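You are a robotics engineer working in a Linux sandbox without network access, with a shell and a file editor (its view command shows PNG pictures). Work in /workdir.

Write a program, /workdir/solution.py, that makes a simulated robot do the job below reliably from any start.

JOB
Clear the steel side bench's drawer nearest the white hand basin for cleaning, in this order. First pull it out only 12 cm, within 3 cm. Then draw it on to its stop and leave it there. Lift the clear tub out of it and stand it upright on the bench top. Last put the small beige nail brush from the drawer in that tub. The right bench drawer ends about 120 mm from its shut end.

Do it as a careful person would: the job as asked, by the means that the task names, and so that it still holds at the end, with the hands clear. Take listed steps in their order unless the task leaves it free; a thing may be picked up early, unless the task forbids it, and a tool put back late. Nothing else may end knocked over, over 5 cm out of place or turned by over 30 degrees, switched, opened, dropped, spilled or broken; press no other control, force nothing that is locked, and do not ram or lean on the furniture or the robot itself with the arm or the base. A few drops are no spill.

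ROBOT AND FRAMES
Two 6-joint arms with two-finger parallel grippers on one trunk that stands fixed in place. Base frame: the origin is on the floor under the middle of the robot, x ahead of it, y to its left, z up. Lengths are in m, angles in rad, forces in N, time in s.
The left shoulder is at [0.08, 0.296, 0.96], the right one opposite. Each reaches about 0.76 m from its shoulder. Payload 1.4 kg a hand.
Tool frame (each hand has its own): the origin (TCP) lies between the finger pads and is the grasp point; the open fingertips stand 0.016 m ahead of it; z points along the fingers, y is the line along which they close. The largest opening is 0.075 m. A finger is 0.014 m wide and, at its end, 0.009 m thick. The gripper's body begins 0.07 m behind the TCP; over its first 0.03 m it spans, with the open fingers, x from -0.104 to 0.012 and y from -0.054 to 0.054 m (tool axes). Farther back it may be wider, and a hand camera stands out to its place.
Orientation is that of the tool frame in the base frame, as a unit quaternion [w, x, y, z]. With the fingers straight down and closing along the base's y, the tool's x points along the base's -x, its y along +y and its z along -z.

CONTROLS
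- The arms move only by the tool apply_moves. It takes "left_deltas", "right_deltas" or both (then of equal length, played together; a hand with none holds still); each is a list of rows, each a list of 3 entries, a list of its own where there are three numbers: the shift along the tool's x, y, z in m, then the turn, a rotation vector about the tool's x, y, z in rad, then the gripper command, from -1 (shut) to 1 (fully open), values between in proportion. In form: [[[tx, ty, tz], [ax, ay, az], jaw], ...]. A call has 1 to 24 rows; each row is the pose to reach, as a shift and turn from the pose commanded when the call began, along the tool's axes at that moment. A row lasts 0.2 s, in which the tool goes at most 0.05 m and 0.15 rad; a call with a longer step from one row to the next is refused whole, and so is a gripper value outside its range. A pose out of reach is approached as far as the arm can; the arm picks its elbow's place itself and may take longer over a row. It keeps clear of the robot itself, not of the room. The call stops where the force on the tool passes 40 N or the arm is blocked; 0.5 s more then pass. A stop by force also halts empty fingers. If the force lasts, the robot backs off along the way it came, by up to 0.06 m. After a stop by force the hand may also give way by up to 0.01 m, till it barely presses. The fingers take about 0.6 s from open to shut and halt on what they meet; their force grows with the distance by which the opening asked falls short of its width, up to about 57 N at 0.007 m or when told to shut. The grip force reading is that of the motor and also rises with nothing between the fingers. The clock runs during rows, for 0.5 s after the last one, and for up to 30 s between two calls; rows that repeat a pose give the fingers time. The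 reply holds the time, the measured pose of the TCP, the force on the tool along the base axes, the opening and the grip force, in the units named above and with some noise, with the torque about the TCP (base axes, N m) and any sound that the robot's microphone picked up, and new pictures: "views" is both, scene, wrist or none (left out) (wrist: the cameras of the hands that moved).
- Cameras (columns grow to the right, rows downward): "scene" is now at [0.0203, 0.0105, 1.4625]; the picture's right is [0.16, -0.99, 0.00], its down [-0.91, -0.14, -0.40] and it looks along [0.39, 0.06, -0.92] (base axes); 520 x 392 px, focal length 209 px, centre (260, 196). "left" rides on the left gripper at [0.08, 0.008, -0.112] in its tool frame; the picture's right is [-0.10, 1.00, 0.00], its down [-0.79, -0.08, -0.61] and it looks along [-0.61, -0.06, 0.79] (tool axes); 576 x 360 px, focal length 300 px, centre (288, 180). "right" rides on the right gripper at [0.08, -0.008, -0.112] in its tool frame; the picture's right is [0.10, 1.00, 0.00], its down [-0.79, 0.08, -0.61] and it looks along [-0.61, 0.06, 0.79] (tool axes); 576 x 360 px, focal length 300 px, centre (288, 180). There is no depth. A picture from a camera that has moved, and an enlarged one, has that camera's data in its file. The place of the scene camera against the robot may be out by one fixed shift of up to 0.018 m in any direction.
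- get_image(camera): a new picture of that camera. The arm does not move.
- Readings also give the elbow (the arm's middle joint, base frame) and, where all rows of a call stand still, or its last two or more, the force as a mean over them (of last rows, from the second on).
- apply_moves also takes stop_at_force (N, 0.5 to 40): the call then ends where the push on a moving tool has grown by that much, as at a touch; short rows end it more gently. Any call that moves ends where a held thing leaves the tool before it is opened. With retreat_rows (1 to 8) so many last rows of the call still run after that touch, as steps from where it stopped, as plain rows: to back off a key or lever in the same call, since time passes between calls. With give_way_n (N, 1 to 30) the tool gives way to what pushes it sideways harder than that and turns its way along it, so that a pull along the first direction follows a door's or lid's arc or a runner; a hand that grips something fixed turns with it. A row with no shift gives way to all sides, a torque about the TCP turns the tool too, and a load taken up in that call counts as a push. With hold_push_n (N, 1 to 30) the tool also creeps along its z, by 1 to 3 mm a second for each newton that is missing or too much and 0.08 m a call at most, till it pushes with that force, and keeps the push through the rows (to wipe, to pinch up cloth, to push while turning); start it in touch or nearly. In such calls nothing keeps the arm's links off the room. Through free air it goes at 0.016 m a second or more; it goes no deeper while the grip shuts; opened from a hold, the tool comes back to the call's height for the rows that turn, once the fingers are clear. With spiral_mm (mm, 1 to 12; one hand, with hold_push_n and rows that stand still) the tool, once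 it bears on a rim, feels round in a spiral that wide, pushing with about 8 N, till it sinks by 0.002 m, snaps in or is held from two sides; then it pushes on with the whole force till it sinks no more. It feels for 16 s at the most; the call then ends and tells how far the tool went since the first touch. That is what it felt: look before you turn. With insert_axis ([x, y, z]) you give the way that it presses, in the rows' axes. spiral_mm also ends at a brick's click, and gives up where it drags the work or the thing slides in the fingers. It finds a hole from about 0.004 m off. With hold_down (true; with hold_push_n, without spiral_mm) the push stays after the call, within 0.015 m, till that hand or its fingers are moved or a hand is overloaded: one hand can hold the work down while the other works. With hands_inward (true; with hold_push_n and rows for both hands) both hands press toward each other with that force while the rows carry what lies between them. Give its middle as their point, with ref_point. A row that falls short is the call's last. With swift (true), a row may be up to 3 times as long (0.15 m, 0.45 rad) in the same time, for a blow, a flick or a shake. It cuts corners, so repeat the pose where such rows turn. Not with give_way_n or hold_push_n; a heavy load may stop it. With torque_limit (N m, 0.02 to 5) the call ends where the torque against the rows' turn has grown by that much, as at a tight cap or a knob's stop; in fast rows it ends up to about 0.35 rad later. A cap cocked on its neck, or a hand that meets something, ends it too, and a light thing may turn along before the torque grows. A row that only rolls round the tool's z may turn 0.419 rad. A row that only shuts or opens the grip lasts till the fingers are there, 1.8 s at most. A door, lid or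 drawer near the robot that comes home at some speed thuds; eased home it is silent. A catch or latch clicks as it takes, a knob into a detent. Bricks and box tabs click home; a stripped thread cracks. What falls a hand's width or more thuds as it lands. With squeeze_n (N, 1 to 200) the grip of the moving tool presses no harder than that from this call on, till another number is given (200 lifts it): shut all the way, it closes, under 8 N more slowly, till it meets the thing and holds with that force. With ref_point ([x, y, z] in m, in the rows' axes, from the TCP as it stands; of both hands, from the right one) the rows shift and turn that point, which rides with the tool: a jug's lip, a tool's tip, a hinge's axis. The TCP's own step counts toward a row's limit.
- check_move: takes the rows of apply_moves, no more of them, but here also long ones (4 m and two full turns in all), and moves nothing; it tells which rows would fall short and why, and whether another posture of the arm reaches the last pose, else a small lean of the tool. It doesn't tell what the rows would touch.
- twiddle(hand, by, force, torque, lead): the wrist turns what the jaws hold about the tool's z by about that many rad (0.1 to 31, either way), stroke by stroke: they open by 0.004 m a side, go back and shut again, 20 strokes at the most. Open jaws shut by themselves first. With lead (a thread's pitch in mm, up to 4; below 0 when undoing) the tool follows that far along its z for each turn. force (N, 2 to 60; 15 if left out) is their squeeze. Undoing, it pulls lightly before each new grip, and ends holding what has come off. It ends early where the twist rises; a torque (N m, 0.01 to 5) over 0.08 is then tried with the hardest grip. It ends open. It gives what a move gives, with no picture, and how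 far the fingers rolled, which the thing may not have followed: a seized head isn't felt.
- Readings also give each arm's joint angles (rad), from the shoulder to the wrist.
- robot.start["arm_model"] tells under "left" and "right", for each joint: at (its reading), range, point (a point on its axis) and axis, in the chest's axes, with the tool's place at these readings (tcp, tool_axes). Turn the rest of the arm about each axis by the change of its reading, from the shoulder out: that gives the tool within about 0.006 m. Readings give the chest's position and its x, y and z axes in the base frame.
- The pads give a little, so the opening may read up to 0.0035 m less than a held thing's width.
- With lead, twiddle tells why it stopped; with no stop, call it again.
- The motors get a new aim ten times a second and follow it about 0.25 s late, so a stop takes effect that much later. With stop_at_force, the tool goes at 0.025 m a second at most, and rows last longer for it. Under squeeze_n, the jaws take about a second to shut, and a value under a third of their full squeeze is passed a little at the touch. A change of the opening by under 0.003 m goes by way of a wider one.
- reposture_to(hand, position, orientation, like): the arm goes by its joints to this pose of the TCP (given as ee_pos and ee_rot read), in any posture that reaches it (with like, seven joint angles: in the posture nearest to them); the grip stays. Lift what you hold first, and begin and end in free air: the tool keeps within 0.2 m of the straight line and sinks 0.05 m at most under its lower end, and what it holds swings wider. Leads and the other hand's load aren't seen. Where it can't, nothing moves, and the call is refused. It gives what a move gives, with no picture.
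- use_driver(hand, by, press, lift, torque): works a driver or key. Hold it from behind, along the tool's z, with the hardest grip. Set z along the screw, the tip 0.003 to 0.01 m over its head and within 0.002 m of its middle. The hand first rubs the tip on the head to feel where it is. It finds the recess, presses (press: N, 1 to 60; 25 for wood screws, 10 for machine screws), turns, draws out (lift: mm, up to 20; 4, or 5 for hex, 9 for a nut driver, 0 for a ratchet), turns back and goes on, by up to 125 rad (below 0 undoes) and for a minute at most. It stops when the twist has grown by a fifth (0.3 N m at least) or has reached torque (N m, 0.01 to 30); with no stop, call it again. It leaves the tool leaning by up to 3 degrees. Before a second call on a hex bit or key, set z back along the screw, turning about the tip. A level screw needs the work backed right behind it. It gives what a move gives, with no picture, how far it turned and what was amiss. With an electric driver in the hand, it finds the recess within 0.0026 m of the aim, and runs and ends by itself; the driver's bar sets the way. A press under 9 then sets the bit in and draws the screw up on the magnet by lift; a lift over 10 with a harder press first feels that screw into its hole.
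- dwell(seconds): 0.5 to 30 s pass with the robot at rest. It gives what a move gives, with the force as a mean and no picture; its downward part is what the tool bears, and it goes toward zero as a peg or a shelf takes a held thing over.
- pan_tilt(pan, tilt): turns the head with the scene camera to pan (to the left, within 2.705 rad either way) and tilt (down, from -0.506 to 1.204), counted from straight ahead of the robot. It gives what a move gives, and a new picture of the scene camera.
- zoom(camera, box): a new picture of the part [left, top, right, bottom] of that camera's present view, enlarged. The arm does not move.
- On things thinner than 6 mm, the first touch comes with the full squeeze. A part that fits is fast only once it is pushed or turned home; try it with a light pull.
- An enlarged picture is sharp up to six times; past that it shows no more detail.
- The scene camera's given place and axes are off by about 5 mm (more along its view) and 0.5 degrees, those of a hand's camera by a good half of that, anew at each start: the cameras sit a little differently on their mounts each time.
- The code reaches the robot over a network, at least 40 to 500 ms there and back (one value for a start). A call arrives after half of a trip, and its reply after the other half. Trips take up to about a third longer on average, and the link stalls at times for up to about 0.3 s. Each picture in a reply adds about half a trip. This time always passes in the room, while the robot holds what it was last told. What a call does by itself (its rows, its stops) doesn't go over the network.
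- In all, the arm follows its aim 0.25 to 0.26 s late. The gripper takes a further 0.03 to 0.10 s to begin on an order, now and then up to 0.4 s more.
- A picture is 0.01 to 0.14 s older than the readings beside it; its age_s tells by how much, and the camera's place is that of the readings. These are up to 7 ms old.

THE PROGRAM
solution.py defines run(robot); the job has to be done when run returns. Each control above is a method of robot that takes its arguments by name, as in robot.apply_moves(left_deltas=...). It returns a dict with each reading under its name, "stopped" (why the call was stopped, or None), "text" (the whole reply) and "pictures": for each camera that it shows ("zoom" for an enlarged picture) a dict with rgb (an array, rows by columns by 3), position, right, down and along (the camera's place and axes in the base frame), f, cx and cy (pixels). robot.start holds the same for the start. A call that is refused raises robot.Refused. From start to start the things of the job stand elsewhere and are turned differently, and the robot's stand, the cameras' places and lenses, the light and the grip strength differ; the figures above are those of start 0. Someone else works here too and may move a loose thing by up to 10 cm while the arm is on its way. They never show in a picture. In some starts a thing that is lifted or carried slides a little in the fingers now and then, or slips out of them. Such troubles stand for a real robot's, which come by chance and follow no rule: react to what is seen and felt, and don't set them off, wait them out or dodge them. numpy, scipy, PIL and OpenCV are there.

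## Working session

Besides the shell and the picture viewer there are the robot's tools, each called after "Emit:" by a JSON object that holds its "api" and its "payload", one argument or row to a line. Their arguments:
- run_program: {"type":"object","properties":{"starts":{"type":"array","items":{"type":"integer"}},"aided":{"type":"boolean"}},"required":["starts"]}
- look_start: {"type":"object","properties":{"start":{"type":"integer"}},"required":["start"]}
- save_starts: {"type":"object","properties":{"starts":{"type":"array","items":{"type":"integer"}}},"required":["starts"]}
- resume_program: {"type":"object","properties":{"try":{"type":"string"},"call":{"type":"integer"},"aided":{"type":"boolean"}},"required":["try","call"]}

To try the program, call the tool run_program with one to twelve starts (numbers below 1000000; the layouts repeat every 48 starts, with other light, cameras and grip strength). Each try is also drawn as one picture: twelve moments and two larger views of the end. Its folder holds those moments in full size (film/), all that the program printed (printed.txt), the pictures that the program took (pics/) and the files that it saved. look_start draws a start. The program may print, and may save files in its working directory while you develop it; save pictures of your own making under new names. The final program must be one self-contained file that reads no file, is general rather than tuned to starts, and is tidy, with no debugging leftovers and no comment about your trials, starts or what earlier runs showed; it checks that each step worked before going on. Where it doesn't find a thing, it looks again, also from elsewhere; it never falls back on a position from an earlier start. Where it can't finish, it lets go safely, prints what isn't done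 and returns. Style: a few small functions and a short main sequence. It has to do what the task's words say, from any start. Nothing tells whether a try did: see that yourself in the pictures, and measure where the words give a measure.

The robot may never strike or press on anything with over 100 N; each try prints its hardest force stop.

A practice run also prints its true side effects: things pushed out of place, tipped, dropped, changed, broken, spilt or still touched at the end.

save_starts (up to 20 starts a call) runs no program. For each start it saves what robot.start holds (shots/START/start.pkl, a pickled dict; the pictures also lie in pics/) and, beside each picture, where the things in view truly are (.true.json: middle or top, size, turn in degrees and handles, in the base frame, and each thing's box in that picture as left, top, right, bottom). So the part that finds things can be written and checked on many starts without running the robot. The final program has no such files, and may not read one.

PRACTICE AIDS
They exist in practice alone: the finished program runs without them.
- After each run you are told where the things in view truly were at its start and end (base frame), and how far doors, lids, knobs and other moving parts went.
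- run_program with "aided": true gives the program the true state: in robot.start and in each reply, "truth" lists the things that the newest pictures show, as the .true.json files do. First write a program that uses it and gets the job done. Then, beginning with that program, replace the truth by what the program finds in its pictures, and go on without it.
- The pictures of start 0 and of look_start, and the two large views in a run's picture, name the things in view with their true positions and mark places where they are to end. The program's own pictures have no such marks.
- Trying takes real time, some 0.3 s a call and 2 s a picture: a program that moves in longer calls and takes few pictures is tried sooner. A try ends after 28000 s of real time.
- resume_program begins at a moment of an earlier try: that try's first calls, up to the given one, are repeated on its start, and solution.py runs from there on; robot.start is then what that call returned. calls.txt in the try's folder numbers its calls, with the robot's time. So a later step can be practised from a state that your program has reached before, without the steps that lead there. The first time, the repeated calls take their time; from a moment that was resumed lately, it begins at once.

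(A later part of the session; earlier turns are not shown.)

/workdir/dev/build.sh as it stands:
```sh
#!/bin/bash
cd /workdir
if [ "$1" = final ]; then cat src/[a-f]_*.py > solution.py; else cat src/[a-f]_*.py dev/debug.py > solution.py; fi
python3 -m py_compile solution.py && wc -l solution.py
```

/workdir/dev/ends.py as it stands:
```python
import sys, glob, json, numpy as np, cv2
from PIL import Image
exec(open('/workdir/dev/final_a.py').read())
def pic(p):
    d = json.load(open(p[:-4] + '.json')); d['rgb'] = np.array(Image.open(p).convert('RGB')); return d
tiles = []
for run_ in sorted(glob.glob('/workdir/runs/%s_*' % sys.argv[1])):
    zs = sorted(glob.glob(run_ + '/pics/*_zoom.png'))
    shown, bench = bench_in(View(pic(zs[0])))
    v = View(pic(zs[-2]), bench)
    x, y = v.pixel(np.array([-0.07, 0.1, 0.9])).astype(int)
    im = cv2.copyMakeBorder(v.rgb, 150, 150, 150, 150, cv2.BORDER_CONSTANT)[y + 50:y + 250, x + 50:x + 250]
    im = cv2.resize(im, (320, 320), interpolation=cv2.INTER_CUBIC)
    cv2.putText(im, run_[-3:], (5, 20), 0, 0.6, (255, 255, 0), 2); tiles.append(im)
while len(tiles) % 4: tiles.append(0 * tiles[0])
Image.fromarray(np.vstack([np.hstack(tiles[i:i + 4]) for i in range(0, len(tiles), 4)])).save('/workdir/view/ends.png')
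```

Emit:
{"api": "run_program", "payload": {
  "starts": [160,161,162,163,164,165,166,167,168,169,170,171]
}}

```text
start 160: the program ran to its end; ended at 368 s after 125 calls; force stops 0; side effects: none; picture: runs/036_start160/film.png
truly, at the start (base frame, m): right bench drawer middle [0.822, 0.178, 0.714], slid to 0.0 (shut 0.0, open 0.36); steel pan middle [0.532, 0.457, 0.91], turned -45.0 degrees; middle bench drawer middle [0.535, 0.465, 0.714], slid to 0.0 (shut 0.0, open 0.36)
truly, at the end (base frame, m): right bench drawer middle [0.568, -0.077, 0.714], slid to 0.3598 (shut 0.0, open 0.36); clear tub middle [0.633, 0.175, 0.91], turned 113.0 degrees; side bench top [0.58, 0.58, 0.86], turned -135.0 degrees; nail brush middle [0.643, 0.169, 0.882], turned -179.0 degrees; steel pan middle [0.532, 0.457, 0.91], turned -45.0 degrees; flour scoop middle [0.36, 0.626, 0.887], turned -43.0 degrees; tray of chicken breast middle [0.198, 0.787, 0.884], turned -47.0 degrees; middle bench drawer middle [0.535, 0.465, 0.714], slid to 0.0 (shut 0.0, open 0.36)
truly, parts that move: right bench drawer slides from 0 (shut) to 360 (open) mm: 0 at the start, 0 to 360 on the way, 359.8 at the end; middle bench drawer slides from 0 (shut) to 360 (open) mm: 0 at the start, 0 to 0 on the way, 0 at the end
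Done.

start 161: the program ran to its end; ended at 306 s after 106 calls; force stops 0; side effects: none; picture: runs/036_start161/film.png
truly, at the start (base frame, m): right bench drawer middle [0.787, 0.142, 0.714], slid to 0.0 (shut 0.0, open 0.36); steel pan middle [0.496, 0.422, 0.91], turned -45.0 degrees; middle bench drawer middle [0.5, 0.429, 0.714], slid to 0.0 (shut 0.0, open 0.36)
truly, at the end (base frame, m): right bench drawer middle [0.533, -0.112, 0.714], slid to 0.36 (shut 0.0, open 0.36); clear tub middle [0.643, 0.14, 0.91], turned 149.0 degrees; side bench top [0.544, 0.544, 0.86], turned -135.0 degrees; nail brush middle [0.629, 0.111, 0.882], turned 162.0 degrees; steel pan middle [0.496, 0.422, 0.91], turned -45.0 degrees; flour scoop middle [0.325, 0.591, 0.887], turned -43.0 degrees; middle bench drawer middle [0.5, 0.429, 0.714], slid to 0.0 (shut 0.0, open 0.36); tray of chicken breast middle [0.162, 0.752, 0.884], turned -47.0 degrees
truly, parts that move: right bench drawer slides from 0 (shut) to 360 (open) mm: 0 at the start, 0 to 360 on the way, 360 at the end; middle bench drawer slides from 0 (shut) to 360 (open) mm: 0 at the start, 0 to 0 on the way, 0 at the end; double wall unit light button slides from 0 (shut) to 2 (open) mm: -0 at the start, -0 to -0 on the way, -0 at the end
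Done.

start 162: the program ran to its end; ended at 335 s after 119 calls; force stops 0; side effects: none; picture: runs/036_start162/film.png
truly, at the start (base frame, m): right bench drawer middle [0.787, 0.142, 0.714], slid to 0.0 (shut 0.0, open 0.36); steel pan middle [0.496, 0.422, 0.91], turned -45.0 degrees; middle bench drawer middle [0.5, 0.429, 0.714], slid to 0.0 (shut 0.0, open 0.36); flour scoop middle [0.325, 0.591, 0.887], turned -43.0 degrees
truly, at the end (base frame, m): right bench drawer middle [0.533, -0.112, 0.714], slid to 0.36 (shut 0.0, open 0.36); clear tub middle [0.628, 0.149, 0.91], turned -25.0 degrees; side bench top [0.544, 0.544, 0.86], turned -135.0 degrees; nail brush middle [0.635, 0.15, 0.881], turned 39.0 degrees; steel pan middle [0.496, 0.422, 0.91], turned -45.0 degrees; flour scoop middle [0.325, 0.591, 0.887], turned -43.0 degrees; middle bench drawer middle [0.5, 0.429, 0.714], slid to 0.0 (shut 0.0, open 0.36); tray of chicken breast middle [0.162, 0.752, 0.884], turned -47.0 degrees
truly, parts that move: right bench drawer slides from 0 (shut) to 360 (open) mm: 0 at the start, 0 to 360 on the way, 360 at the end; middle bench drawer slides from 0 (shut) to 360 (open) mm: 0 at the start, 0 to 0 on the way, 0 at the end; double wall unit light button slides from 0 (shut) to 2 (open) mm: -0 at the start, -0 to -0 on the way, -0 at the end
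Done.

start 163: the program ran to its end; ended at 358 s after 119 calls; force stops 0; side effects: none; picture: runs/036_start163/film.png
truly, at the start (base frame, m): right bench drawer middle [0.858, 0.072, 0.714], slid to 0.0 (shut 0.0, open 0.36); side bench top [0.615, 0.474, 0.86], turned -135.0 degrees; steel pan middle [0.567, 0.351, 0.91], turned -45.0 degrees; flour scoop middle [0.395, 0.52, 0.887], turned -43.0 degrees; middle bench drawer middle [0.571, 0.359, 0.714], slid to 0.0 (shut 0.0, open 0.36); left bench drawer middle [0.284, 0.646, 0.714], slid to 0.0 (shut 0.0, open 0.36); tray of chicken breast middle [0.233, 0.681, 0.884], turned -47.0 degrees
truly, at the end (base frame, m): right bench drawer middle [0.603, -0.183, 0.714], slid to 0.36 (shut 0.0, open 0.36); clear tub middle [0.73, 0.062, 0.91], turned -173.0 degrees; side bench top [0.615, 0.474, 0.86], turned -135.0 degrees; nail brush middle [0.75, 0.068, 0.881], turned -142.0 degrees; flour scoop middle [0.395, 0.52, 0.887], turned -43.0 degrees; steel pan middle [0.567, 0.351, 0.91], turned -45.0 degrees; tray of chicken breast middle [0.233, 0.681, 0.884], turned -47.0 degrees; left bench drawer middle [0.284, 0.646, 0.714], slid to 0.0 (shut 0.0, open 0.36); middle bench drawer middle [0.571, 0.359, 0.714], slid to 0.0 (shut 0.0, open 0.36)
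truly, parts that move: right bench drawer slides from 0 (shut) to 360 (open) mm: 0 at the start, 0 to 360 on the way, 360 at the end; middle bench drawer slides from 0 (shut) to 360 (open) mm: 0 at the start, 0 to 0 on the way, 0 at the end; left bench drawer slides from 0 (shut) to 360 (open) mm: 0 at the start, 0 to 0 on the way, 0 at the end
Trouble while trying to put the brush in the tub: the fingers missed the brush
Done.

start 164: the program ran to its end; ended at 294 s after 98 calls; force stops 0; side effects: none; picture: runs/036_start164/film.png
truly, at the start (base frame, m): right bench drawer middle [0.858, 0.142, 0.714], slid to 0.0 (shut 0.0, open 0.36); steel pan middle [0.567, 0.422, 0.91], turned -45.0 degrees; flour scoop middle [0.395, 0.591, 0.887], turned -43.0 degrees; middle bench drawer middle [0.571, 0.429, 0.714], slid to 0.0 (shut 0.0, open 0.36); left bench drawer middle [0.284, 0.716, 0.714], slid to 0.0 (shut 0.0, open 0.36)
truly, at the end (base frame, m): right bench drawer middle [0.603, -0.112, 0.714], slid to 0.36 (shut 0.0, open 0.36); clear tub middle [0.693, 0.143, 0.91], turned 144.0 degrees; side bench top [0.615, 0.544, 0.86], turned -135.0 degrees; nail brush middle [0.667, 0.127, 0.882], turned -28.0 degrees; flour scoop middle [0.395, 0.591, 0.887], turned -43.0 degrees; steel pan middle [0.567, 0.422, 0.91], turned -45.0 degrees; middle bench drawer middle [0.571, 0.429, 0.714], slid to 0.0 (shut 0.0, open 0.36)
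truly, parts that move: right bench drawer slides from 0 (shut) to 360 (open) mm: 0 at the start, 0 to 360 on the way, 360 at the end; middle bench drawer slides from 0 (shut) to 360 (open) mm: 0 at the start, 0 to 0 on the way, 0 at the end; left bench drawer slides from 0 (shut) to 360 (open) mm: 0 at the start, 0 to 0 on the way, 0 at the end
Done.

start 165: the program ran to its end; ended at 302 s after 101 calls; force stops 0; side effects: none; picture: runs/036_start165/film.png
truly, at the start (base frame, m): right bench drawer middle [0.858, 0.072, 0.714], slid to 0.0 (shut 0.0, open 0.36); steel pan middle [0.567, 0.351, 0.91], turned -45.0 degrees; flour scoop middle [0.395, 0.52, 0.887], turned -43.0 degrees; middle bench drawer middle [0.571, 0.359, 0.714], slid to 0.0 (shut 0.0, open 0.36); left bench drawer middle [0.284, 0.646, 0.714], slid to 0.0 (shut 0.0, open 0.36); tray of chicken breast middle [0.233, 0.681, 0.884], turned -47.0 degrees
truly, at the end (base frame, m): right bench drawer middle [0.603, -0.183, 0.714], slid to 0.3599 (shut 0.0, open 0.36); clear tub middle [0.748, 0.02, 0.91], turned -129.0 degrees; side bench top [0.615, 0.474, 0.86], turned -135.0 degrees; nail brush middle [0.728, 0.006, 0.909], turned 18.0 degrees; flour scoop middle [0.395, 0.52, 0.887], turned -43.0 degrees; steel pan middle [0.567, 0.351, 0.91], turned -45.0 degrees; tray of chicken breast middle [0.233, 0.681, 0.884], turned -47.0 degrees; left bench drawer middle [0.284, 0.646, 0.714], slid to 0.0 (shut 0.0, open 0.36); middle bench drawer middle [0.571, 0.359, 0.714], slid to 0.0 (shut 0.0, open 0.36)
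truly, parts that move: right bench drawer slides from 0 (shut) to 360 (open) mm: 0 at the start, 0 to 360 on the way, 359.9 at the end; middle bench drawer slides from 0 (shut) to 360 (open) mm: 0 at the start, 0 to 0 on the way, 0 at the end; left bench drawer slides from 0 (shut) to 360 (open) mm: 0 at the start, 0 to 0 on the way, 0 at the end; double wall unit light button slides from 0 (shut) to 2 (open) mm: -0 at the start, -0 to -0 on the way, -0 at the end
Done.

start 166: the program ran to its end; ended at 345 s after 121 calls; force stops 0; side effects: none; picture: runs/036_start166/film.png
truly, at the start (base frame, m): right bench drawer middle [0.787, 0.213, 0.714], slid to 0.0 (shut 0.0, open 0.36); steel pan middle [0.496, 0.492, 0.91], turned -45.0 degrees; middle bench drawer middle [0.5, 0.5, 0.714], slid to 0.0 (shut 0.0, open 0.36)
truly, at the end (base frame, m): right bench drawer middle [0.533, -0.042, 0.714], slid to 0.36 (shut 0.0, open 0.36); clear tub middle [0.65, 0.212, 0.91], turned -18.0 degrees; side bench top [0.544, 0.615, 0.86], turned -135.0 degrees; nail brush middle [0.647, 0.182, 0.881], turned 166.0 degrees; steel pan middle [0.496, 0.492, 0.91], turned -45.0 degrees; flour scoop middle [0.325, 0.662, 0.887], turned -43.0 degrees; middle bench drawer middle [0.5, 0.5, 0.714], slid to 0.0 (shut 0.0, open 0.36)
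truly, parts that move: right bench drawer slides from 0 (shut) to 360 (open) mm: 0 at the start, 0 to 360 on the way, 360 at the end; middle bench drawer slides from 0 (shut) to 360 (open) mm: 0 at the start, 0 to 0 on the way, 0 at the end
Done.

start 167: the program ran to its end; ended at 276 s after 103 calls; force stops 0; side effects: none; picture: runs/036_start167/film.png
truly, at the start (base frame, m): right bench drawer middle [0.752, 0.178, 0.714], slid to 0.0 (shut 0.0, open 0.36); steel pan middle [0.461, 0.457, 0.91], turned -45.0 degrees; middle bench drawer middle [0.465, 0.465, 0.714], slid to 0.0 (shut 0.0, open 0.36)
truly, at the end (base frame, m): right bench drawer middle [0.497, -0.077, 0.714], slid to 0.36 (shut 0.0, open 0.36); clear tub middle [0.626, 0.199, 0.91], turned -168.0 degrees; side bench top [0.509, 0.58, 0.86], turned -135.0 degrees; nail brush middle [0.643, 0.208, 0.881], turned 46.0 degrees; steel pan middle [0.461, 0.457, 0.91], turned -45.0 degrees; flour scoop middle [0.289, 0.626, 0.887], turned -43.0 degrees; middle bench drawer middle [0.465, 0.465, 0.714], slid to 0.0 (shut 0.0, open 0.36)
truly, parts that move: right bench drawer slides from 0 (shut) to 360 (open) mm: 0 at the start, 0 to 360 on the way, 360 at the end; middle bench drawer slides from 0 (shut) to 360 (open) mm: 0 at the start, 0 to 0 on the way, 0 at the end
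Done.

start 168: the program ran to its end; ended at 318 s after 123 calls; force stops 0; side effects: none; picture: runs/036_start168/film.png
truly, at the start (base frame, m): right bench drawer middle [0.787, 0.142, 0.714], slid to 0.0 (shut 0.0, open 0.36); steel pan middle [0.496, 0.422, 0.91], turned -45.0 degrees; middle bench drawer middle [0.5, 0.429, 0.714], slid to 0.0 (shut 0.0, open 0.36)
truly, at the end (base frame, m): right bench drawer middle [0.533, -0.112, 0.714], slid to 0.36 (shut 0.0, open 0.36); clear tub middle [0.641, 0.149, 0.91], turned -122.0 degrees; side bench top [0.544, 0.544, 0.86], turned -135.0 degrees; nail brush middle [0.66, 0.16, 0.881], turned -147.0 degrees; steel pan middle [0.496, 0.422, 0.91], turned -45.0 degrees; flour scoop middle [0.325, 0.591, 0.887], turned -43.0 degrees; middle bench drawer middle [0.5, 0.429, 0.714], slid to 0.0 (shut 0.0, open 0.36)
truly, parts that move: right bench drawer slides from 0 (shut) to 360 (open) mm: 0 at the start, 0 to 360 on the way, 360 at the end; middle bench drawer slides from 0 (shut) to 360 (open) mm: 0 at the start, 0 to 0 on the way, 0 at the end; double wall unit light button slides from 0 (shut) to 2 (open) mm: -0 at the start, -0 to -0 on the way, -0 at the end
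Trouble while trying to stand the tub on the bench top: the right arm was stopped (stopped in row 13 (right hand): the held thing left the tool; the commanded pose is now the measured one)
Done.

start 169: the program ran to its end; ended at 362 s after 128 calls; force stops 0; side effects: none; picture: runs/036_start169/film.png
truly, at the start (base frame, m): right bench drawer middle [0.787, 0.213, 0.714], slid to 0.0 (shut 0.0, open 0.36); steel pan middle [0.496, 0.492, 0.91], turned -45.0 degrees; middle bench drawer middle [0.5, 0.5, 0.714], slid to 0.0 (shut 0.0, open 0.36)
truly, at the end (base frame, m): right bench drawer middle [0.533, -0.042, 0.714], slid to 0.36 (shut 0.0, open 0.36); clear tub middle [0.654, 0.221, 0.91], turned -16.0 degrees; side bench top [0.544, 0.615, 0.86], turned -135.0 degrees; nail brush middle [0.659, 0.23, 0.881], turned -145.0 degrees; steel pan middle [0.496, 0.492, 0.91], turned -45.0 degrees; flour scoop middle [0.325, 0.662, 0.887], turned -43.0 degrees; middle bench drawer middle [0.5, 0.5, 0.714], slid to 0.0 (shut 0.0, open 0.36)
truly, parts that move: right bench drawer slides from 0 (shut) to 360 (open) mm: 0 at the start, 0 to 360 on the way, 360 at the end; middle bench drawer slides from 0 (shut) to 360 (open) mm: 0 at the start, 0 to 0 on the way, 0 at the end
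Done.

start 170: the program ran to its end; ended at 349 s after 126 calls; force stops 0; side effects: none; picture: runs/036_start170/film.png
truly, at the start (base frame, m): right bench drawer middle [0.787, 0.284, 0.714], slid to 0.0 (shut 0.0, open 0.36); steel pan middle [0.496, 0.563, 0.91], turned -45.0 degrees; middle bench drawer middle [0.5, 0.571, 0.714], slid to 0.0 (shut 0.0, open 0.36); flour scoop middle [0.325, 0.732, 0.887], turned -43.0 degrees
truly, at the end (base frame, m): right bench drawer middle [0.533, 0.029, 0.714], slid to 0.3599 (shut 0.0, open 0.36); clear tub middle [0.661, 0.266, 0.91], turned 66.0 degrees; nail brush middle [0.665, 0.282, 0.881], turned 5.0 degrees; steel pan middle [0.496, 0.563, 0.91], turned -45.0 degrees; flour scoop middle [0.325, 0.732, 0.887], turned -43.0 degrees; middle bench drawer middle [0.5, 0.571, 0.714], slid to 0.0 (shut 0.0, open 0.36)
truly, parts that move: right bench drawer slides from 0 (shut) to 360 (open) mm: 0 at the start, 0 to 360 on the way, 359.9 at the end; middle bench drawer slides from 0 (shut) to 360 (open) mm: 0 at the start, 0 to 0 on the way, 0 at the end
Trouble while trying to stand the tub on the bench top: the left arm was stopped (stopped in row 9 (left hand): the held thing left the tool; the commanded pose is now the measured one)
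Done.

start 171: the program ran to its end; ended at 292 s after 101 calls; force stops 0; side effects: none; picture: runs/036_start171/film.png
truly, at the start (base frame, m): right bench drawer middle [0.752, 0.178, 0.714], slid to 0.0 (shut 0.0, open 0.36); steel pan middle [0.461, 0.457, 0.91], turned -45.0 degrees; middle bench drawer middle [0.465, 0.465, 0.714], slid to 0.0 (shut 0.0, open 0.36)
truly, at the end (base frame, m): right bench drawer middle [0.497, -0.077, 0.714], slid to 0.3599 (shut 0.0, open 0.36); clear tub middle [0.616, 0.179, 0.91], turned -1.0 degrees; side bench top [0.509, 0.58, 0.86], turned -135.0 degrees; nail brush middle [0.622, 0.175, 0.881], turned -175.0 degrees; steel pan middle [0.461, 0.457, 0.91], turned -45.0 degrees; flour scoop middle [0.289, 0.626, 0.887], turned -43.0 degrees; middle bench drawer middle [0.465, 0.465, 0.714], slid to 0.0 (shut 0.0, open 0.36)
truly, parts that move: right bench drawer slides from 0 (shut) to 360 (open) mm: 0 at the start, 0 to 360 on the way, 359.9 at the end; middle bench drawer slides from 0 (shut) to 360 (open) mm: 0 at the start, 0 to 0 on the way, 0 at the end
Done.
```

```bash
cd /workdir; python3 dev/first.py 036 | cut -c6-27 | tr '\n' ';'; python3 dev/ends.py 036; cp view/ends.png view/ends036.png
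```

```text
160 first pull 118 mm ;161 first pull 120 mm ;162 first pull 122 mm ;163 first pull 122 mm ;164 first pull 114 mm ;165 first pull 118 mm ;166 first pull 118 mm ;167 first pull 120 mm ;168 first pull 124 mm ;169 first pull 118 mm ;170 first pull 122 mm ;171 first pull 122 mm ;
```

Emit:
{"api": "run_program", "payload": {
  "starts": [172,173,174,175,176,177,178,179,180,181,182,183]
}}

```text
start 172: the program ran to its end; ended at 265 s after 101 calls; force stops 0; side effects: none; picture: runs/037_start172/film.png
truly, at the start (base frame, m): right bench drawer middle [0.787, 0.142, 0.714], slid to 0.0 (shut 0.0, open 0.36); steel pan middle [0.496, 0.422, 0.91], turned -45.0 degrees; middle bench drawer middle [0.5, 0.429, 0.714], slid to 0.0 (shut 0.0, open 0.36); flour scoop middle [0.325, 0.591, 0.887], turned -43.0 degrees
truly, at the end (base frame, m): right bench drawer middle [0.533, -0.112, 0.714], slid to 0.36 (shut 0.0, open 0.36); clear tub middle [0.656, 0.135, 0.91], turned 99.0 degrees; side bench top [0.544, 0.544, 0.86], turned -135.0 degrees; nail brush middle [0.657, 0.131, 0.881], turned 1.0 degrees; steel pan middle [0.496, 0.422, 0.91], turned -45.0 degrees; flour scoop middle [0.325, 0.591, 0.887], turned -43.0 degrees; middle bench drawer middle [0.5, 0.429, 0.714], slid to 0.0 (shut 0.0, open 0.36); tray of chicken breast middle [0.162, 0.752, 0.884], turned -47.0 degrees
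truly, parts that move: right bench drawer slides from 0 (shut) to 360 (open) mm: 0 at the start, 0 to 360 on the way, 360 at the end; middle bench drawer slides from 0 (shut) to 360 (open) mm: 0 at the start, 0 to 0 on the way, 0 at the end
Done.

start 173: the program ran to its end; ended at 424 s after 138 calls; force stops 0; side effects: none; picture: runs/037_start173/film.png
truly, at the start (base frame, m): right bench drawer middle [0.787, 0.142, 0.714], slid to 0.0 (shut 0.0, open 0.36); steel pan middle [0.496, 0.422, 0.91], turned -45.0 degrees; middle bench drawer middle [0.5, 0.429, 0.714], slid to 0.0 (shut 0.0, open 0.36)
truly, at the end (base frame, m): right bench drawer middle [0.533, -0.112, 0.714], slid to 0.36 (shut 0.0, open 0.36); clear tub middle [0.613, 0.148, 0.91], turned 119.0 degrees; side bench top [0.544, 0.544, 0.86], turned -135.0 degrees; nail brush middle [0.606, 0.131, 0.882], turned 9.0 degrees; steel pan middle [0.496, 0.422, 0.91], turned -45.0 degrees; flour scoop middle [0.325, 0.591, 0.887], turned -43.0 degrees; middle bench drawer middle [0.5, 0.429, 0.714], slid to 0.0 (shut 0.0, open 0.36); tray of chicken breast middle [0.162, 0.752, 0.884], turned -47.0 degrees
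truly, parts that move: right bench drawer slides from 0 (shut) to 360 (open) mm: 0 at the start, 0 to 360 on the way, 360 at the end; middle bench drawer slides from 0 (shut) to 360 (open) mm: 0 at the start, 0 to 0 on the way, 0 at the end
Trouble while trying to put the brush in the tub: the left arm was stopped (stopped in row 12 (left hand): the held thing left the tool; the commanded pose is now the measured one)
Trouble while trying to put the brush in the tub: the fingers missed the brush
Done.

start 174: the program ran to its end; ended at 316 s after 119 calls; force stops 0; side effects: none; picture: runs/037_start174/film.png
truly, at the start (base frame, m): right bench drawer middle [0.787, 0.213, 0.714], slid to 0.0 (shut 0.0, open 0.36); steel pan middle [0.496, 0.492, 0.91], turned -45.0 degrees; middle bench drawer middle [0.5, 0.5, 0.714], slid to 0.0 (shut 0.0, open 0.36)
truly, at the end (base frame, m): right bench drawer middle [0.533, -0.042, 0.714], slid to 0.36 (shut 0.0, open 0.36); clear tub middle [0.654, 0.215, 0.91], turned -101.0 degrees; side bench top [0.544, 0.615, 0.86], turned -135.0 degrees; nail brush middle [0.666, 0.222, 0.881], turned -13.0 degrees; steel pan middle [0.496, 0.492, 0.91], turned -45.0 degrees; flour scoop middle [0.325, 0.662, 0.887], turned -43.0 degrees; middle bench drawer middle [0.5, 0.5, 0.714], slid to 0.0 (shut 0.0, open 0.36)
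truly, parts that move: right bench drawer slides from 0 (shut) to 360 (open) mm: 0 at the start, 0 to 360 on the way, 360 at the end; middle bench drawer slides from 0 (shut) to 360 (open) mm: 0 at the start, 0 to 0 on the way, 0 at the end
Done.

start 175: the program ran to its end; ended at 351 s after 125 calls; force stops 0; side effects: none; picture: runs/037_start175/film.png
truly, at the start (base frame, m): right bench drawer middle [0.787, 0.142, 0.714], slid to 0.0 (shut 0.0, open 0.36); steel pan middle [0.496, 0.422, 0.91], turned -45.0 degrees; middle bench drawer middle [0.5, 0.429, 0.714], slid to 0.0 (shut 0.0, open 0.36)
truly, at the end (base frame, m): right bench drawer middle [0.533, -0.112, 0.714], slid to 0.36 (shut 0.0, open 0.36); clear tub middle [0.644, 0.147, 0.91], turned -117.0 degrees; side bench top [0.544, 0.544, 0.86], turned -135.0 degrees; nail brush middle [0.667, 0.148, 0.881], turned -136.0 degrees; steel pan middle [0.496, 0.422, 0.91], turned -45.0 degrees; flour scoop middle [0.325, 0.591, 0.887], turned -43.0 degrees; middle bench drawer middle [0.5, 0.429, 0.714], slid to 0.0 (shut 0.0, open 0.36)
truly, parts that move: right bench drawer slides from 0 (shut) to 360 (open) mm: 0 at the start, 0 to 360 on the way, 360 at the end; middle bench drawer slides from 0 (shut) to 360 (open) mm: 0 at the start, 0 to 0 on the way, 0 at the end; double wall unit light button slides from 0 (shut) to 2 (open) mm: -0 at the start, -0 to -0 on the way, -0 at the end
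Done.

start 176: the program ran to its end; ended at 279 s after 104 calls; force stops 0; side effects: none; picture: runs/037_start176/film.png
truly, at the start (base frame, m): right bench drawer middle [0.787, 0.213, 0.714], slid to 0.0 (shut 0.0, open 0.36); steel pan middle [0.496, 0.492, 0.91], turned -45.0 degrees; middle bench drawer middle [0.5, 0.5, 0.714], slid to 0.0 (shut 0.0, open 0.36)
truly, at the end (base frame, m): right bench drawer middle [0.533, -0.042, 0.714], slid to 0.36 (shut 0.0, open 0.36); clear tub middle [0.644, 0.219, 0.91], turned 116.0 degrees; side bench top [0.544, 0.615, 0.86], turned -135.0 degrees; nail brush middle [0.663, 0.198, 0.881], turned -124.0 degrees; steel pan middle [0.496, 0.492, 0.91], turned -45.0 degrees; flour scoop middle [0.325, 0.662, 0.887], turned -43.0 degrees; middle bench drawer middle [0.5, 0.5, 0.714], slid to 0.0 (shut 0.0, open 0.36)
truly, parts that move: right bench drawer slides from 0 (shut) to 360 (open) mm: 0 at the start, 0 to 360 on the way, 360 at the end; middle bench drawer slides from 0 (shut) to 360 (open) mm: 0 at the start, 0 to 0 on the way, 0 at the end
Done.

start 177: the program ran to its end; ended at 259 s after 102 calls; force stops 0; side effects: none; picture: runs/037_start177/film.png
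truly, at the start (base frame, m): right bench drawer middle [0.787, 0.142, 0.714], slid to 0.0 (shut 0.0, open 0.36); steel pan middle [0.496, 0.422, 0.91], turned -45.0 degrees; middle bench drawer middle [0.5, 0.429, 0.714], slid to 0.0 (shut 0.0, open 0.36)
truly, at the end (base frame, m): right bench drawer middle [0.533, -0.112, 0.714], slid to 0.36 (shut 0.0, open 0.36); clear tub middle [0.699, 0.132, 0.91], turned -59.0 degrees; side bench top [0.544, 0.544, 0.86], turned -135.0 degrees; nail brush middle [0.68, 0.127, 0.882], turned -75.0 degrees; steel pan middle [0.496, 0.422, 0.91], turned -45.0 degrees; flour scoop middle [0.325, 0.591, 0.887], turned -43.0 degrees; middle bench drawer middle [0.5, 0.429, 0.714], slid to 0.0 (shut 0.0, open 0.36)
truly, parts that move: right bench drawer slides from 0 (shut) to 360 (open) mm: 0 at the start, 0 to 360 on the way, 360 at the end; middle bench drawer slides from 0 (shut) to 360 (open) mm: 0 at the start, 0 to 0 on the way, 0 at the end; double wall unit light button slides from 0 (shut) to 2 (open) mm: -0 at the start, -0 to -0 on the way, -0 at the end
Done.

start 178: the program ran to its end; ended at 295 s after 101 calls; force stops 0; side effects: none; picture: runs/037_start178/film.png
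truly, at the start (base frame, m): right bench drawer middle [0.787, 0.142, 0.714], slid to 0.0 (shut 0.0, open 0.36); steel pan middle [0.496, 0.422, 0.91], turned -45.0 degrees; middle bench drawer middle [0.5, 0.429, 0.714], slid to 0.0 (shut 0.0, open 0.36)
truly, at the end (base frame, m): right bench drawer middle [0.533, -0.112, 0.714], slid to 0.3599 (shut 0.0, open 0.36); clear tub middle [0.626, 0.153, 0.91], turned 64.0 degrees; side bench top [0.544, 0.544, 0.86], turned -135.0 degrees; nail brush middle [0.623, 0.156, 0.881], turned -77.0 degrees; steel pan middle [0.496, 0.422, 0.91], turned -45.0 degrees; flour scoop middle [0.325, 0.591, 0.887], turned -43.0 degrees; middle bench drawer middle [0.5, 0.429, 0.714], slid to 0.0 (shut 0.0, open 0.36)
truly, parts that move: right bench drawer slides from 0 (shut) to 360 (open) mm: 0 at the start, 0 to 360 on the way, 359.9 at the end; middle bench drawer slides from 0 (shut) to 360 (open) mm: 0 at the start, 0 to 0 on the way, 0 at the end; double wall unit light button slides from 0 (shut) to 2 (open) mm: -0 at the start, -0 to -0 on the way, -0 at the end
Done.

start 179: the program ran to its end; ended at 292 s after 99 calls; force stops 0; side effects: none; picture: runs/037_start179/film.png
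truly, at the start (base frame, m): right bench drawer middle [0.787, 0.213, 0.714], slid to 0.0 (shut 0.0, open 0.36); steel pan middle [0.496, 0.492, 0.91], turned -45.0 degrees; middle bench drawer middle [0.5, 0.5, 0.714], slid to 0.0 (shut 0.0, open 0.36)
truly, at the end (base frame, m): right bench drawer middle [0.533, -0.042, 0.714], slid to 0.36 (shut 0.0, open 0.36); clear tub middle [0.666, 0.192, 0.91], turned 124.0 degrees; side bench top [0.544, 0.615, 0.86], turned -135.0 degrees; nail brush middle [0.684, 0.172, 0.881], turned -151.0 degrees; steel pan middle [0.496, 0.492, 0.91], turned -45.0 degrees; flour scoop middle [0.325, 0.662, 0.887], turned -43.0 degrees; middle bench drawer middle [0.5, 0.5, 0.714], slid to 0.0 (shut 0.0, open 0.36)
truly, parts that move: right bench drawer slides from 0 (shut) to 360 (open) mm: 0 at the start, 0 to 360 on the way, 360 at the end; middle bench drawer slides from 0 (shut) to 360 (open) mm: 0 at the start, 0 to 0 on the way, 0 at the end
Done.

start 180: the program ran to its end; ended at 252 s after 100 calls; force stops 0; side effects: none; picture: runs/037_start180/film.png
truly, at the start (base frame, m): right bench drawer middle [0.787, 0.284, 0.714], slid to 0.0 (shut 0.0, open 0.36); steel pan middle [0.496, 0.563, 0.91], turned -45.0 degrees; middle bench drawer middle [0.5, 0.571, 0.714], slid to 0.0 (shut 0.0, open 0.36); flour scoop middle [0.325, 0.732, 0.887], turned -43.0 degrees
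truly, at the end (base frame, m): right bench drawer middle [0.533, 0.029, 0.714], slid to 0.36 (shut 0.0, open 0.36); clear tub middle [0.659, 0.275, 0.91], turned -2.0 degrees; nail brush middle [0.674, 0.281, 0.881], turned 180.0 degrees; steel pan middle [0.496, 0.563, 0.91], turned -45.0 degrees; flour scoop middle [0.325, 0.732, 0.887], turned -43.0 degrees; middle bench drawer middle [0.5, 0.571, 0.714], slid to 0.0 (shut 0.0, open 0.36)
truly, parts that move: right bench drawer slides from 0 (shut) to 360 (open) mm: 0 at the start, 0 to 360 on the way, 360 at the end; middle bench drawer slides from 0 (shut) to 360 (open) mm: 0 at the start, 0 to 0 on the way, 0 at the end
Done.

start 181: the program ran to its end; ended at 621 s after 194 calls; force stops 0; side effects: none; picture: runs/037_start181/film.png
truly, at the start (base frame, m): right bench drawer middle [0.822, 0.178, 0.714], slid to 0.0 (shut 0.0, open 0.36); steel pan middle [0.532, 0.457, 0.91], turned -45.0 degrees; middle bench drawer middle [0.535, 0.465, 0.714], slid to 0.0 (shut 0.0, open 0.36); flour scoop middle [0.36, 0.626, 0.887], turned -43.0 degrees
truly, at the end (base frame, m): right bench drawer middle [0.568, -0.077, 0.714], slid to 0.3599 (shut 0.0, open 0.36); clear tub middle [0.728, 0.158, 0.91], turned -166.0 degrees; side bench top [0.58, 0.58, 0.86], turned -135.0 degrees; nail brush middle [0.728, 0.184, 0.881], turned 6.0 degrees; steel pan middle [0.532, 0.457, 0.91], turned -45.0 degrees; flour scoop middle [0.36, 0.626, 0.887], turned -43.0 degrees; middle bench drawer middle [0.535, 0.465, 0.714], slid to 0.0 (shut 0.0, open 0.36)
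truly, parts that move: right bench drawer slides from 0 (shut) to 360 (open) mm: 0 at the start, 0 to 360 on the way, 359.9 at the end; middle bench drawer slides from 0 (shut) to 360 (open) mm: 0 at the start, 0 to 0 on the way, 0 at the end
Trouble while trying to put the brush in the tub: the fingers missed the brush
Done.

start 182: the program ran to its end; ended at 308 s after 102 calls; force stops 0; side effects: none; picture: runs/037_start182/film.png
truly, at the start (base frame, m): right bench drawer middle [0.787, 0.142, 0.714], slid to 0.0 (shut 0.0, open 0.36); steel pan middle [0.496, 0.422, 0.91], turned -45.0 degrees; middle bench drawer middle [0.5, 0.429, 0.714], slid to 0.0 (shut 0.0, open 0.36)
truly, at the end (base frame, m): right bench drawer middle [0.533, -0.112, 0.714], slid to 0.3593 (shut 0.0, open 0.36); clear tub middle [0.593, 0.165, 0.91], turned -142.0 degrees; side bench top [0.544, 0.544, 0.86], turned -135.0 degrees; nail brush middle [0.581, 0.129, 0.909], turned -152.0 degrees; flour scoop middle [0.325, 0.591, 0.887], turned -43.0 degrees; steel pan middle [0.496, 0.422, 0.91], turned -45.0 degrees; tray of chicken breast middle [0.162, 0.752, 0.884], turned -47.0 degrees; middle bench drawer middle [0.5, 0.429, 0.714], slid to 0.0 (shut 0.0, open 0.36)
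truly, parts that move: right bench drawer slides from 0 (shut) to 360 (open) mm: 0 at the start, 0 to 360 on the way, 359.3 at the end; middle bench drawer slides from 0 (shut) to 360 (open) mm: 0 at the start, 0 to 0 on the way, 0 at the end; double wall unit light button slides from 0 (shut) to 2 (open) mm: -0 at the start, -0 to -0 on the way, -0 at the end
Done.

start 183: the program ran to its end; ended at 573 s after 185 calls; force stops 0; side effects: none; picture: runs/037_start183/film.png
truly, at the start (base frame, m): right bench drawer middle [0.822, 0.178, 0.714], slid to 0.0 (shut 0.0, open 0.36); steel pan middle [0.532, 0.457, 0.91], turned -45.0 degrees; middle bench drawer middle [0.535, 0.465, 0.714], slid to 0.0 (shut 0.0, open 0.36)
truly, at the end (base frame, m): right bench drawer middle [0.568, -0.077, 0.714], slid to 0.3598 (shut 0.0, open 0.36); clear tub middle [0.686, 0.191, 0.91], turned 68.0 degrees; side bench top [0.58, 0.58, 0.86], turned -135.0 degrees; nail brush middle [0.684, 0.17, 0.909], turned -10.0 degrees; steel pan middle [0.532, 0.457, 0.91], turned -45.0 degrees; flour scoop middle [0.36, 0.626, 0.887], turned -43.0 degrees; tray of chicken breast middle [0.198, 0.787, 0.884], turned -47.0 degrees; middle bench drawer middle [0.535, 0.465, 0.714], slid to 0.0 (shut 0.0, open 0.36)
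truly, parts that move: right bench drawer slides from 0 (shut) to 360 (open) mm: 0 at the start, 0 to 360 on the way, 359.8 at the end; middle bench drawer slides from 0 (shut) to 360 (open) mm: 0 at the start, 0 to 0 on the way, 0 at the end
Trouble while trying to stand the tub on the bench top: the hand met something on its way
Trouble while trying to put the brush in the tub: the fingers missed the brush
Done.
```

```bash
cd /workdir; python3 dev/first.py 037 | cut -c6-27 | tr '\n' ';'; python3 dev/ends.py 037; cp view/ends.png view/ends037.png; python3 - <<'EOF'
from PIL import Image
ims = [Image.open('/workdir/view/ends%s.png' % r) for r in ('035', '036', '037')]
T = [im.crop((320 * (i % 4), 320 * (i // 4), 320 * (i % 4) + 320, 320 * (i // 4) + 320)).resize((160, 160), Image.LANCZOS) for im in ims for i in range(12)]
out = Image.new('RGB', (9 * 160, 4 * 160))
for i, t in enumerate(T): out.paste(t, (160 * (i % 9), 160 * (i // 9)))
out.save('/workdir/view/ends.png')
EOF
dev/build.sh
```

```text
172 first pull 122 mm ;173 first pull 120 mm ;174 first pull 120 mm ;175 first pull 122 mm ;176 first pull 122 mm ;177 first pull 118 mm ;178 first pull 122 mm ;179 first pull 122 mm ;180 first pull 120 mm ;181 first pull 118 mm ;182 first pull 120 mm ;183 first pull 120 mm ;1405 solution.py
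```

View /workdir/view/ends.png

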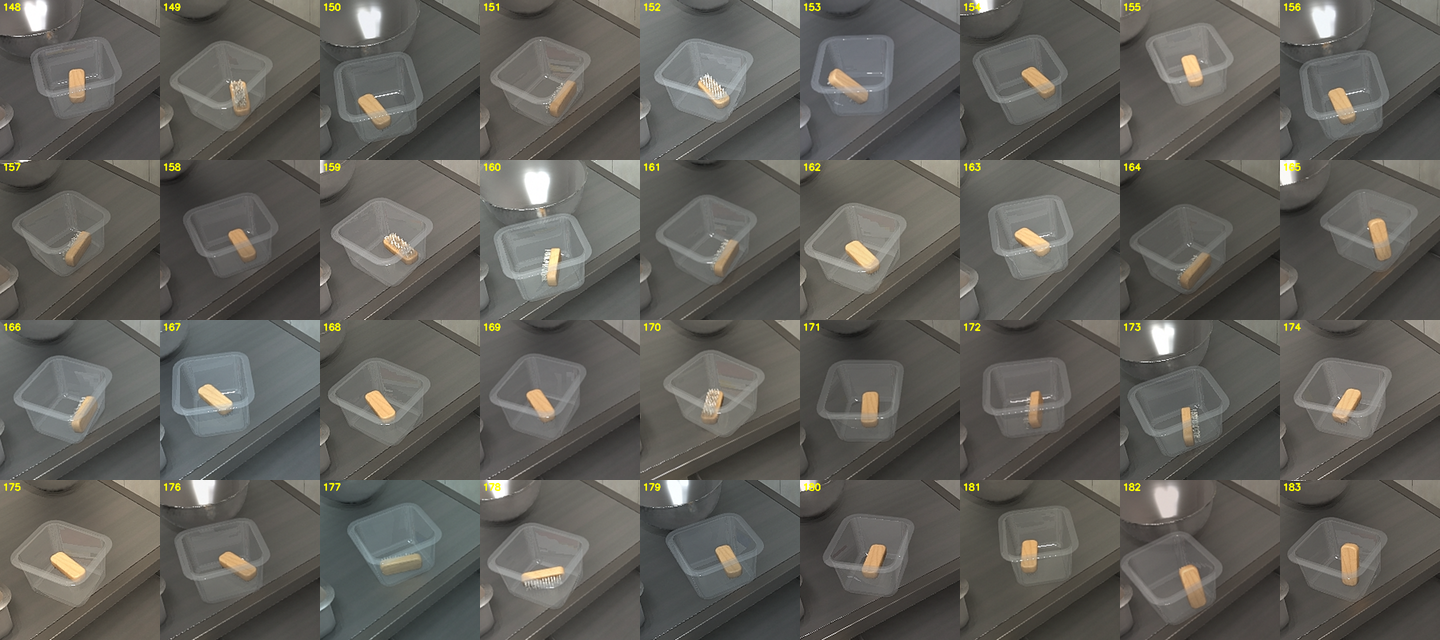

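Emit:
{"api": "run_program", "payload": {
  "starts": [149,163,173,181,183],
  "aided": true
}}

```text
start 149: the program ran to its end; ended at 364 s after 136 calls; force stops 0; side effects: none; picture: runs/038_start149/film.png
truly, at the start (base frame, m): right bench drawer middle [0.822, 0.107, 0.714], slid to 0.0 (shut 0.0, open 0.36); steel pan middle [0.532, 0.386, 0.91], turned -45.0 degrees; middle bench drawer middle [0.535, 0.394, 0.714], slid to 0.0 (shut 0.0, open 0.36)
truly, at the end (base frame, m): right bench drawer middle [0.568, -0.148, 0.714], slid to 0.36 (shut 0.0, open 0.36); clear tub middle [0.68, 0.109, 0.91], turned -34.0 degrees; side bench top [0.58, 0.509, 0.86], turned -135.0 degrees; nail brush middle [0.655, 0.134, 0.881], turned 31.0 degrees; flour scoop middle [0.36, 0.556, 0.887], turned -43.0 degrees; steel pan middle [0.532, 0.386, 0.91], turned -45.0 degrees; middle bench drawer middle [0.535, 0.394, 0.714], slid to 0.0 (shut 0.0, open 0.36); left bench drawer middle [0.248, 0.681, 0.714], slid to 0.0 (shut 0.0, open 0.36)
truly, parts that move: right bench drawer slides from 0 (shut) to 360 (open) mm: 0 at the start, 0 to 360 on the way, 360 at the end; middle bench drawer slides from 0 (shut) to 360 (open) mm: 0 at the start, 0 to 0 on the way, 0 at the end; left bench drawer slides from 0 (shut) to 360 (open) mm: 0 at the start, 0 to 0 on the way, 0 at the end; double wall unit light button slides from 0 (shut) to 2 (open) mm: -0 at the start, -0 to -0 on the way, -0 at the end
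Trouble while trying to put the brush in the tub: the fingers missed the brush
Done.
END out 0.36 tub [-0.103  0.107  0.86 ] 0 brush [-0.035  0.     0.004]

start 163: the program ran to its end; ended at 829 s after 236 calls; force stops 0; side effects: nail brush on the floor; picture: runs/038_start163/film.png
truly, at the start (base frame, m): right bench drawer middle [0.858, 0.072, 0.714], slid to 0.0 (shut 0.0, open 0.36); side bench top [0.615, 0.474, 0.86], turned -135.0 degrees; steel pan middle [0.567, 0.351, 0.91], turned -45.0 degrees; flour scoop middle [0.395, 0.52, 0.887], turned -43.0 degrees; middle bench drawer middle [0.571, 0.359, 0.714], slid to 0.0 (shut 0.0, open 0.36); left bench drawer middle [0.284, 0.646, 0.714], slid to 0.0 (shut 0.0, open 0.36); tray of chicken breast middle [0.233, 0.681, 0.884], turned -47.0 degrees
truly, at the end (base frame, m): right bench drawer middle [0.603, -0.183, 0.714], slid to 0.36 (shut 0.0, open 0.36); clear tub middle [0.725, 0.067, 0.91], turned 138.0 degrees; side bench top [0.615, 0.474, 0.86], turned -135.0 degrees; flour scoop middle [0.395, 0.52, 0.887], turned -43.0 degrees; steel pan middle [0.567, 0.351, 0.91], turned -45.0 degrees; tray of chicken breast middle [0.233, 0.681, 0.884], turned -47.0 degrees; left bench drawer middle [0.284, 0.646, 0.714], slid to 0.0 (shut 0.0, open 0.36)
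truly, parts that move: right bench drawer slides from 0 (shut) to 360 (open) mm: 0 at the start, 0 to 360 on the way, 360 at the end; middle bench drawer slides from 0 (shut) to 360 (open) mm: 0 at the start, 0 to 0 on the way, 0 at the end; left bench drawer slides from 0 (shut) to 360 (open) mm: 0 at the start, 0 to 0 on the way, 0 at the end
Trouble while trying to put the brush in the tub: the right arm was stopped (stopped in row 8 (right hand): the held thing left the tool; the commanded pose is now the measured one)
Trouble while trying to put the brush in the tub: the brush was not found
Trouble while trying to put the brush in the tub: the brush was not found
Trouble while trying to put the brush in the tub: the brush was not found
Trouble while trying to put the brush in the tub: the brush was not found
Trouble while trying to put the brush in the tub: the brush was not found
Trouble while trying to put the brush in the tub: the brush was not found
Trouble while trying to put the brush in the tub: the brush was not found
Trouble while trying to put the brush in the tub: the brush was not found
Trouble while trying to put the brush in the tub: the brush was not found
Not done: could not put the brush in the tub, nor do what comes after
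END out 0.36 tub [-0.091  0.109  0.86 ] 0 brush [-0.496 -0.148 -0.86 ]

start 173: the program ran to its end; ended at 288 s after 101 calls; force stops 0; side effects: none; picture: runs/038_start173/film.png
truly, at the start (base frame, m): right bench drawer middle [0.787, 0.142, 0.714], slid to 0.0 (shut 0.0, open 0.36); steel pan middle [0.496, 0.422, 0.91], turned -45.0 degrees; middle bench drawer middle [0.5, 0.429, 0.714], slid to 0.0 (shut 0.0, open 0.36)
truly, at the end (base frame, m): right bench drawer middle [0.533, -0.112, 0.714], slid to 0.36 (shut 0.0, open 0.36); clear tub middle [0.599, 0.137, 0.91], turned 115.0 degrees; side bench top [0.544, 0.544, 0.86], turned -135.0 degrees; nail brush middle [0.609, 0.128, 0.881], turned 43.0 degrees; steel pan middle [0.496, 0.422, 0.91], turned -45.0 degrees; flour scoop middle [0.325, 0.591, 0.887], turned -43.0 degrees; middle bench drawer middle [0.5, 0.429, 0.714], slid to 0.0 (shut 0.0, open 0.36); tray of chicken breast middle [0.162, 0.752, 0.884], turned -47.0 degrees
truly, parts that move: right bench drawer slides from 0 (shut) to 360 (open) mm: 0 at the start, 0 to 360 on the way, 360 at the end; middle bench drawer slides from 0 (shut) to 360 (open) mm: 0 at the start, 0 to 0 on the way, 0 at the end
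Done.
END out 0.36 tub [-0.129  0.07   0.86 ] 0 brush [0.013 0.001 0.004]

start 181: the program ran to its end; ended at 440 s after 150 calls; force stops 0; side effects: none; picture: runs/038_start181/film.png
truly, at the start (base frame, m): right bench drawer middle [0.822, 0.178, 0.714], slid to 0.0 (shut 0.0, open 0.36); steel pan middle [0.532, 0.457, 0.91], turned -45.0 degrees; middle bench drawer middle [0.535, 0.465, 0.714], slid to 0.0 (shut 0.0, open 0.36); flour scoop middle [0.36, 0.626, 0.887], turned -43.0 degrees
truly, at the end (base frame, m): right bench drawer middle [0.568, -0.077, 0.714], slid to 0.3599 (shut 0.0, open 0.36); clear tub middle [0.717, 0.167, 0.91], turned 130.0 degrees; side bench top [0.58, 0.58, 0.86], turned -135.0 degrees; nail brush middle [0.739, 0.172, 0.881], turned -58.0 degrees; steel pan middle [0.532, 0.457, 0.91], turned -45.0 degrees; flour scoop middle [0.36, 0.626, 0.887], turned -43.0 degrees; middle bench drawer middle [0.535, 0.465, 0.714], slid to 0.0 (shut 0.0, open 0.36)
truly, parts that move: right bench drawer slides from 0 (shut) to 360 (open) mm: 0 at the start, 0 to 360 on the way, 359.9 at the end; middle bench drawer slides from 0 (shut) to 360 (open) mm: 0 at the start, 0 to 0 on the way, 0 at the end
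Done.
END out 0.3599 tub [-0.067  0.124  0.86 ] 0 brush [0.012 0.019 0.004]

start 183: the program ran to its end; ended at 539 s after 173 calls; force stops 0; side effects: none; picture: runs/038_start183/film.png
truly, at the start (base frame, m): right bench drawer middle [0.822, 0.178, 0.714], slid to 0.0 (shut 0.0, open 0.36); steel pan middle [0.532, 0.457, 0.91], turned -45.0 degrees; middle bench drawer middle [0.535, 0.465, 0.714], slid to 0.0 (shut 0.0, open 0.36)
truly, at the end (base frame, m): right bench drawer middle [0.568, -0.077, 0.714], slid to 0.3596 (shut 0.0, open 0.36); clear tub middle [0.684, 0.176, 0.91], turned 82.0 degrees; side bench top [0.58, 0.58, 0.86], turned -135.0 degrees; nail brush middle [0.707, 0.181, 0.882], turned -118.0 degrees; flour scoop middle [0.36, 0.626, 0.887], turned -43.0 degrees; steel pan middle [0.532, 0.457, 0.91], turned -45.0 degrees; tray of chicken breast middle [0.198, 0.787, 0.884], turned -47.0 degrees; middle bench drawer middle [0.535, 0.465, 0.714], slid to 0.0 (shut 0.0, open 0.36)
truly, parts that move: right bench drawer slides from 0 (shut) to 360 (open) mm: 0 at the start, 0 to 360 on the way, 359.6 at the end; middle bench drawer slides from 0 (shut) to 360 (open) mm: 0 at the start, 0 to 0 on the way, 0 at the end
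Trouble while trying to stand the tub on the bench top: the hand met something on its way
Done.
END out 0.3596 tub [-0.097  0.107  0.86 ] 0 brush [0.013 0.02  0.004]
```

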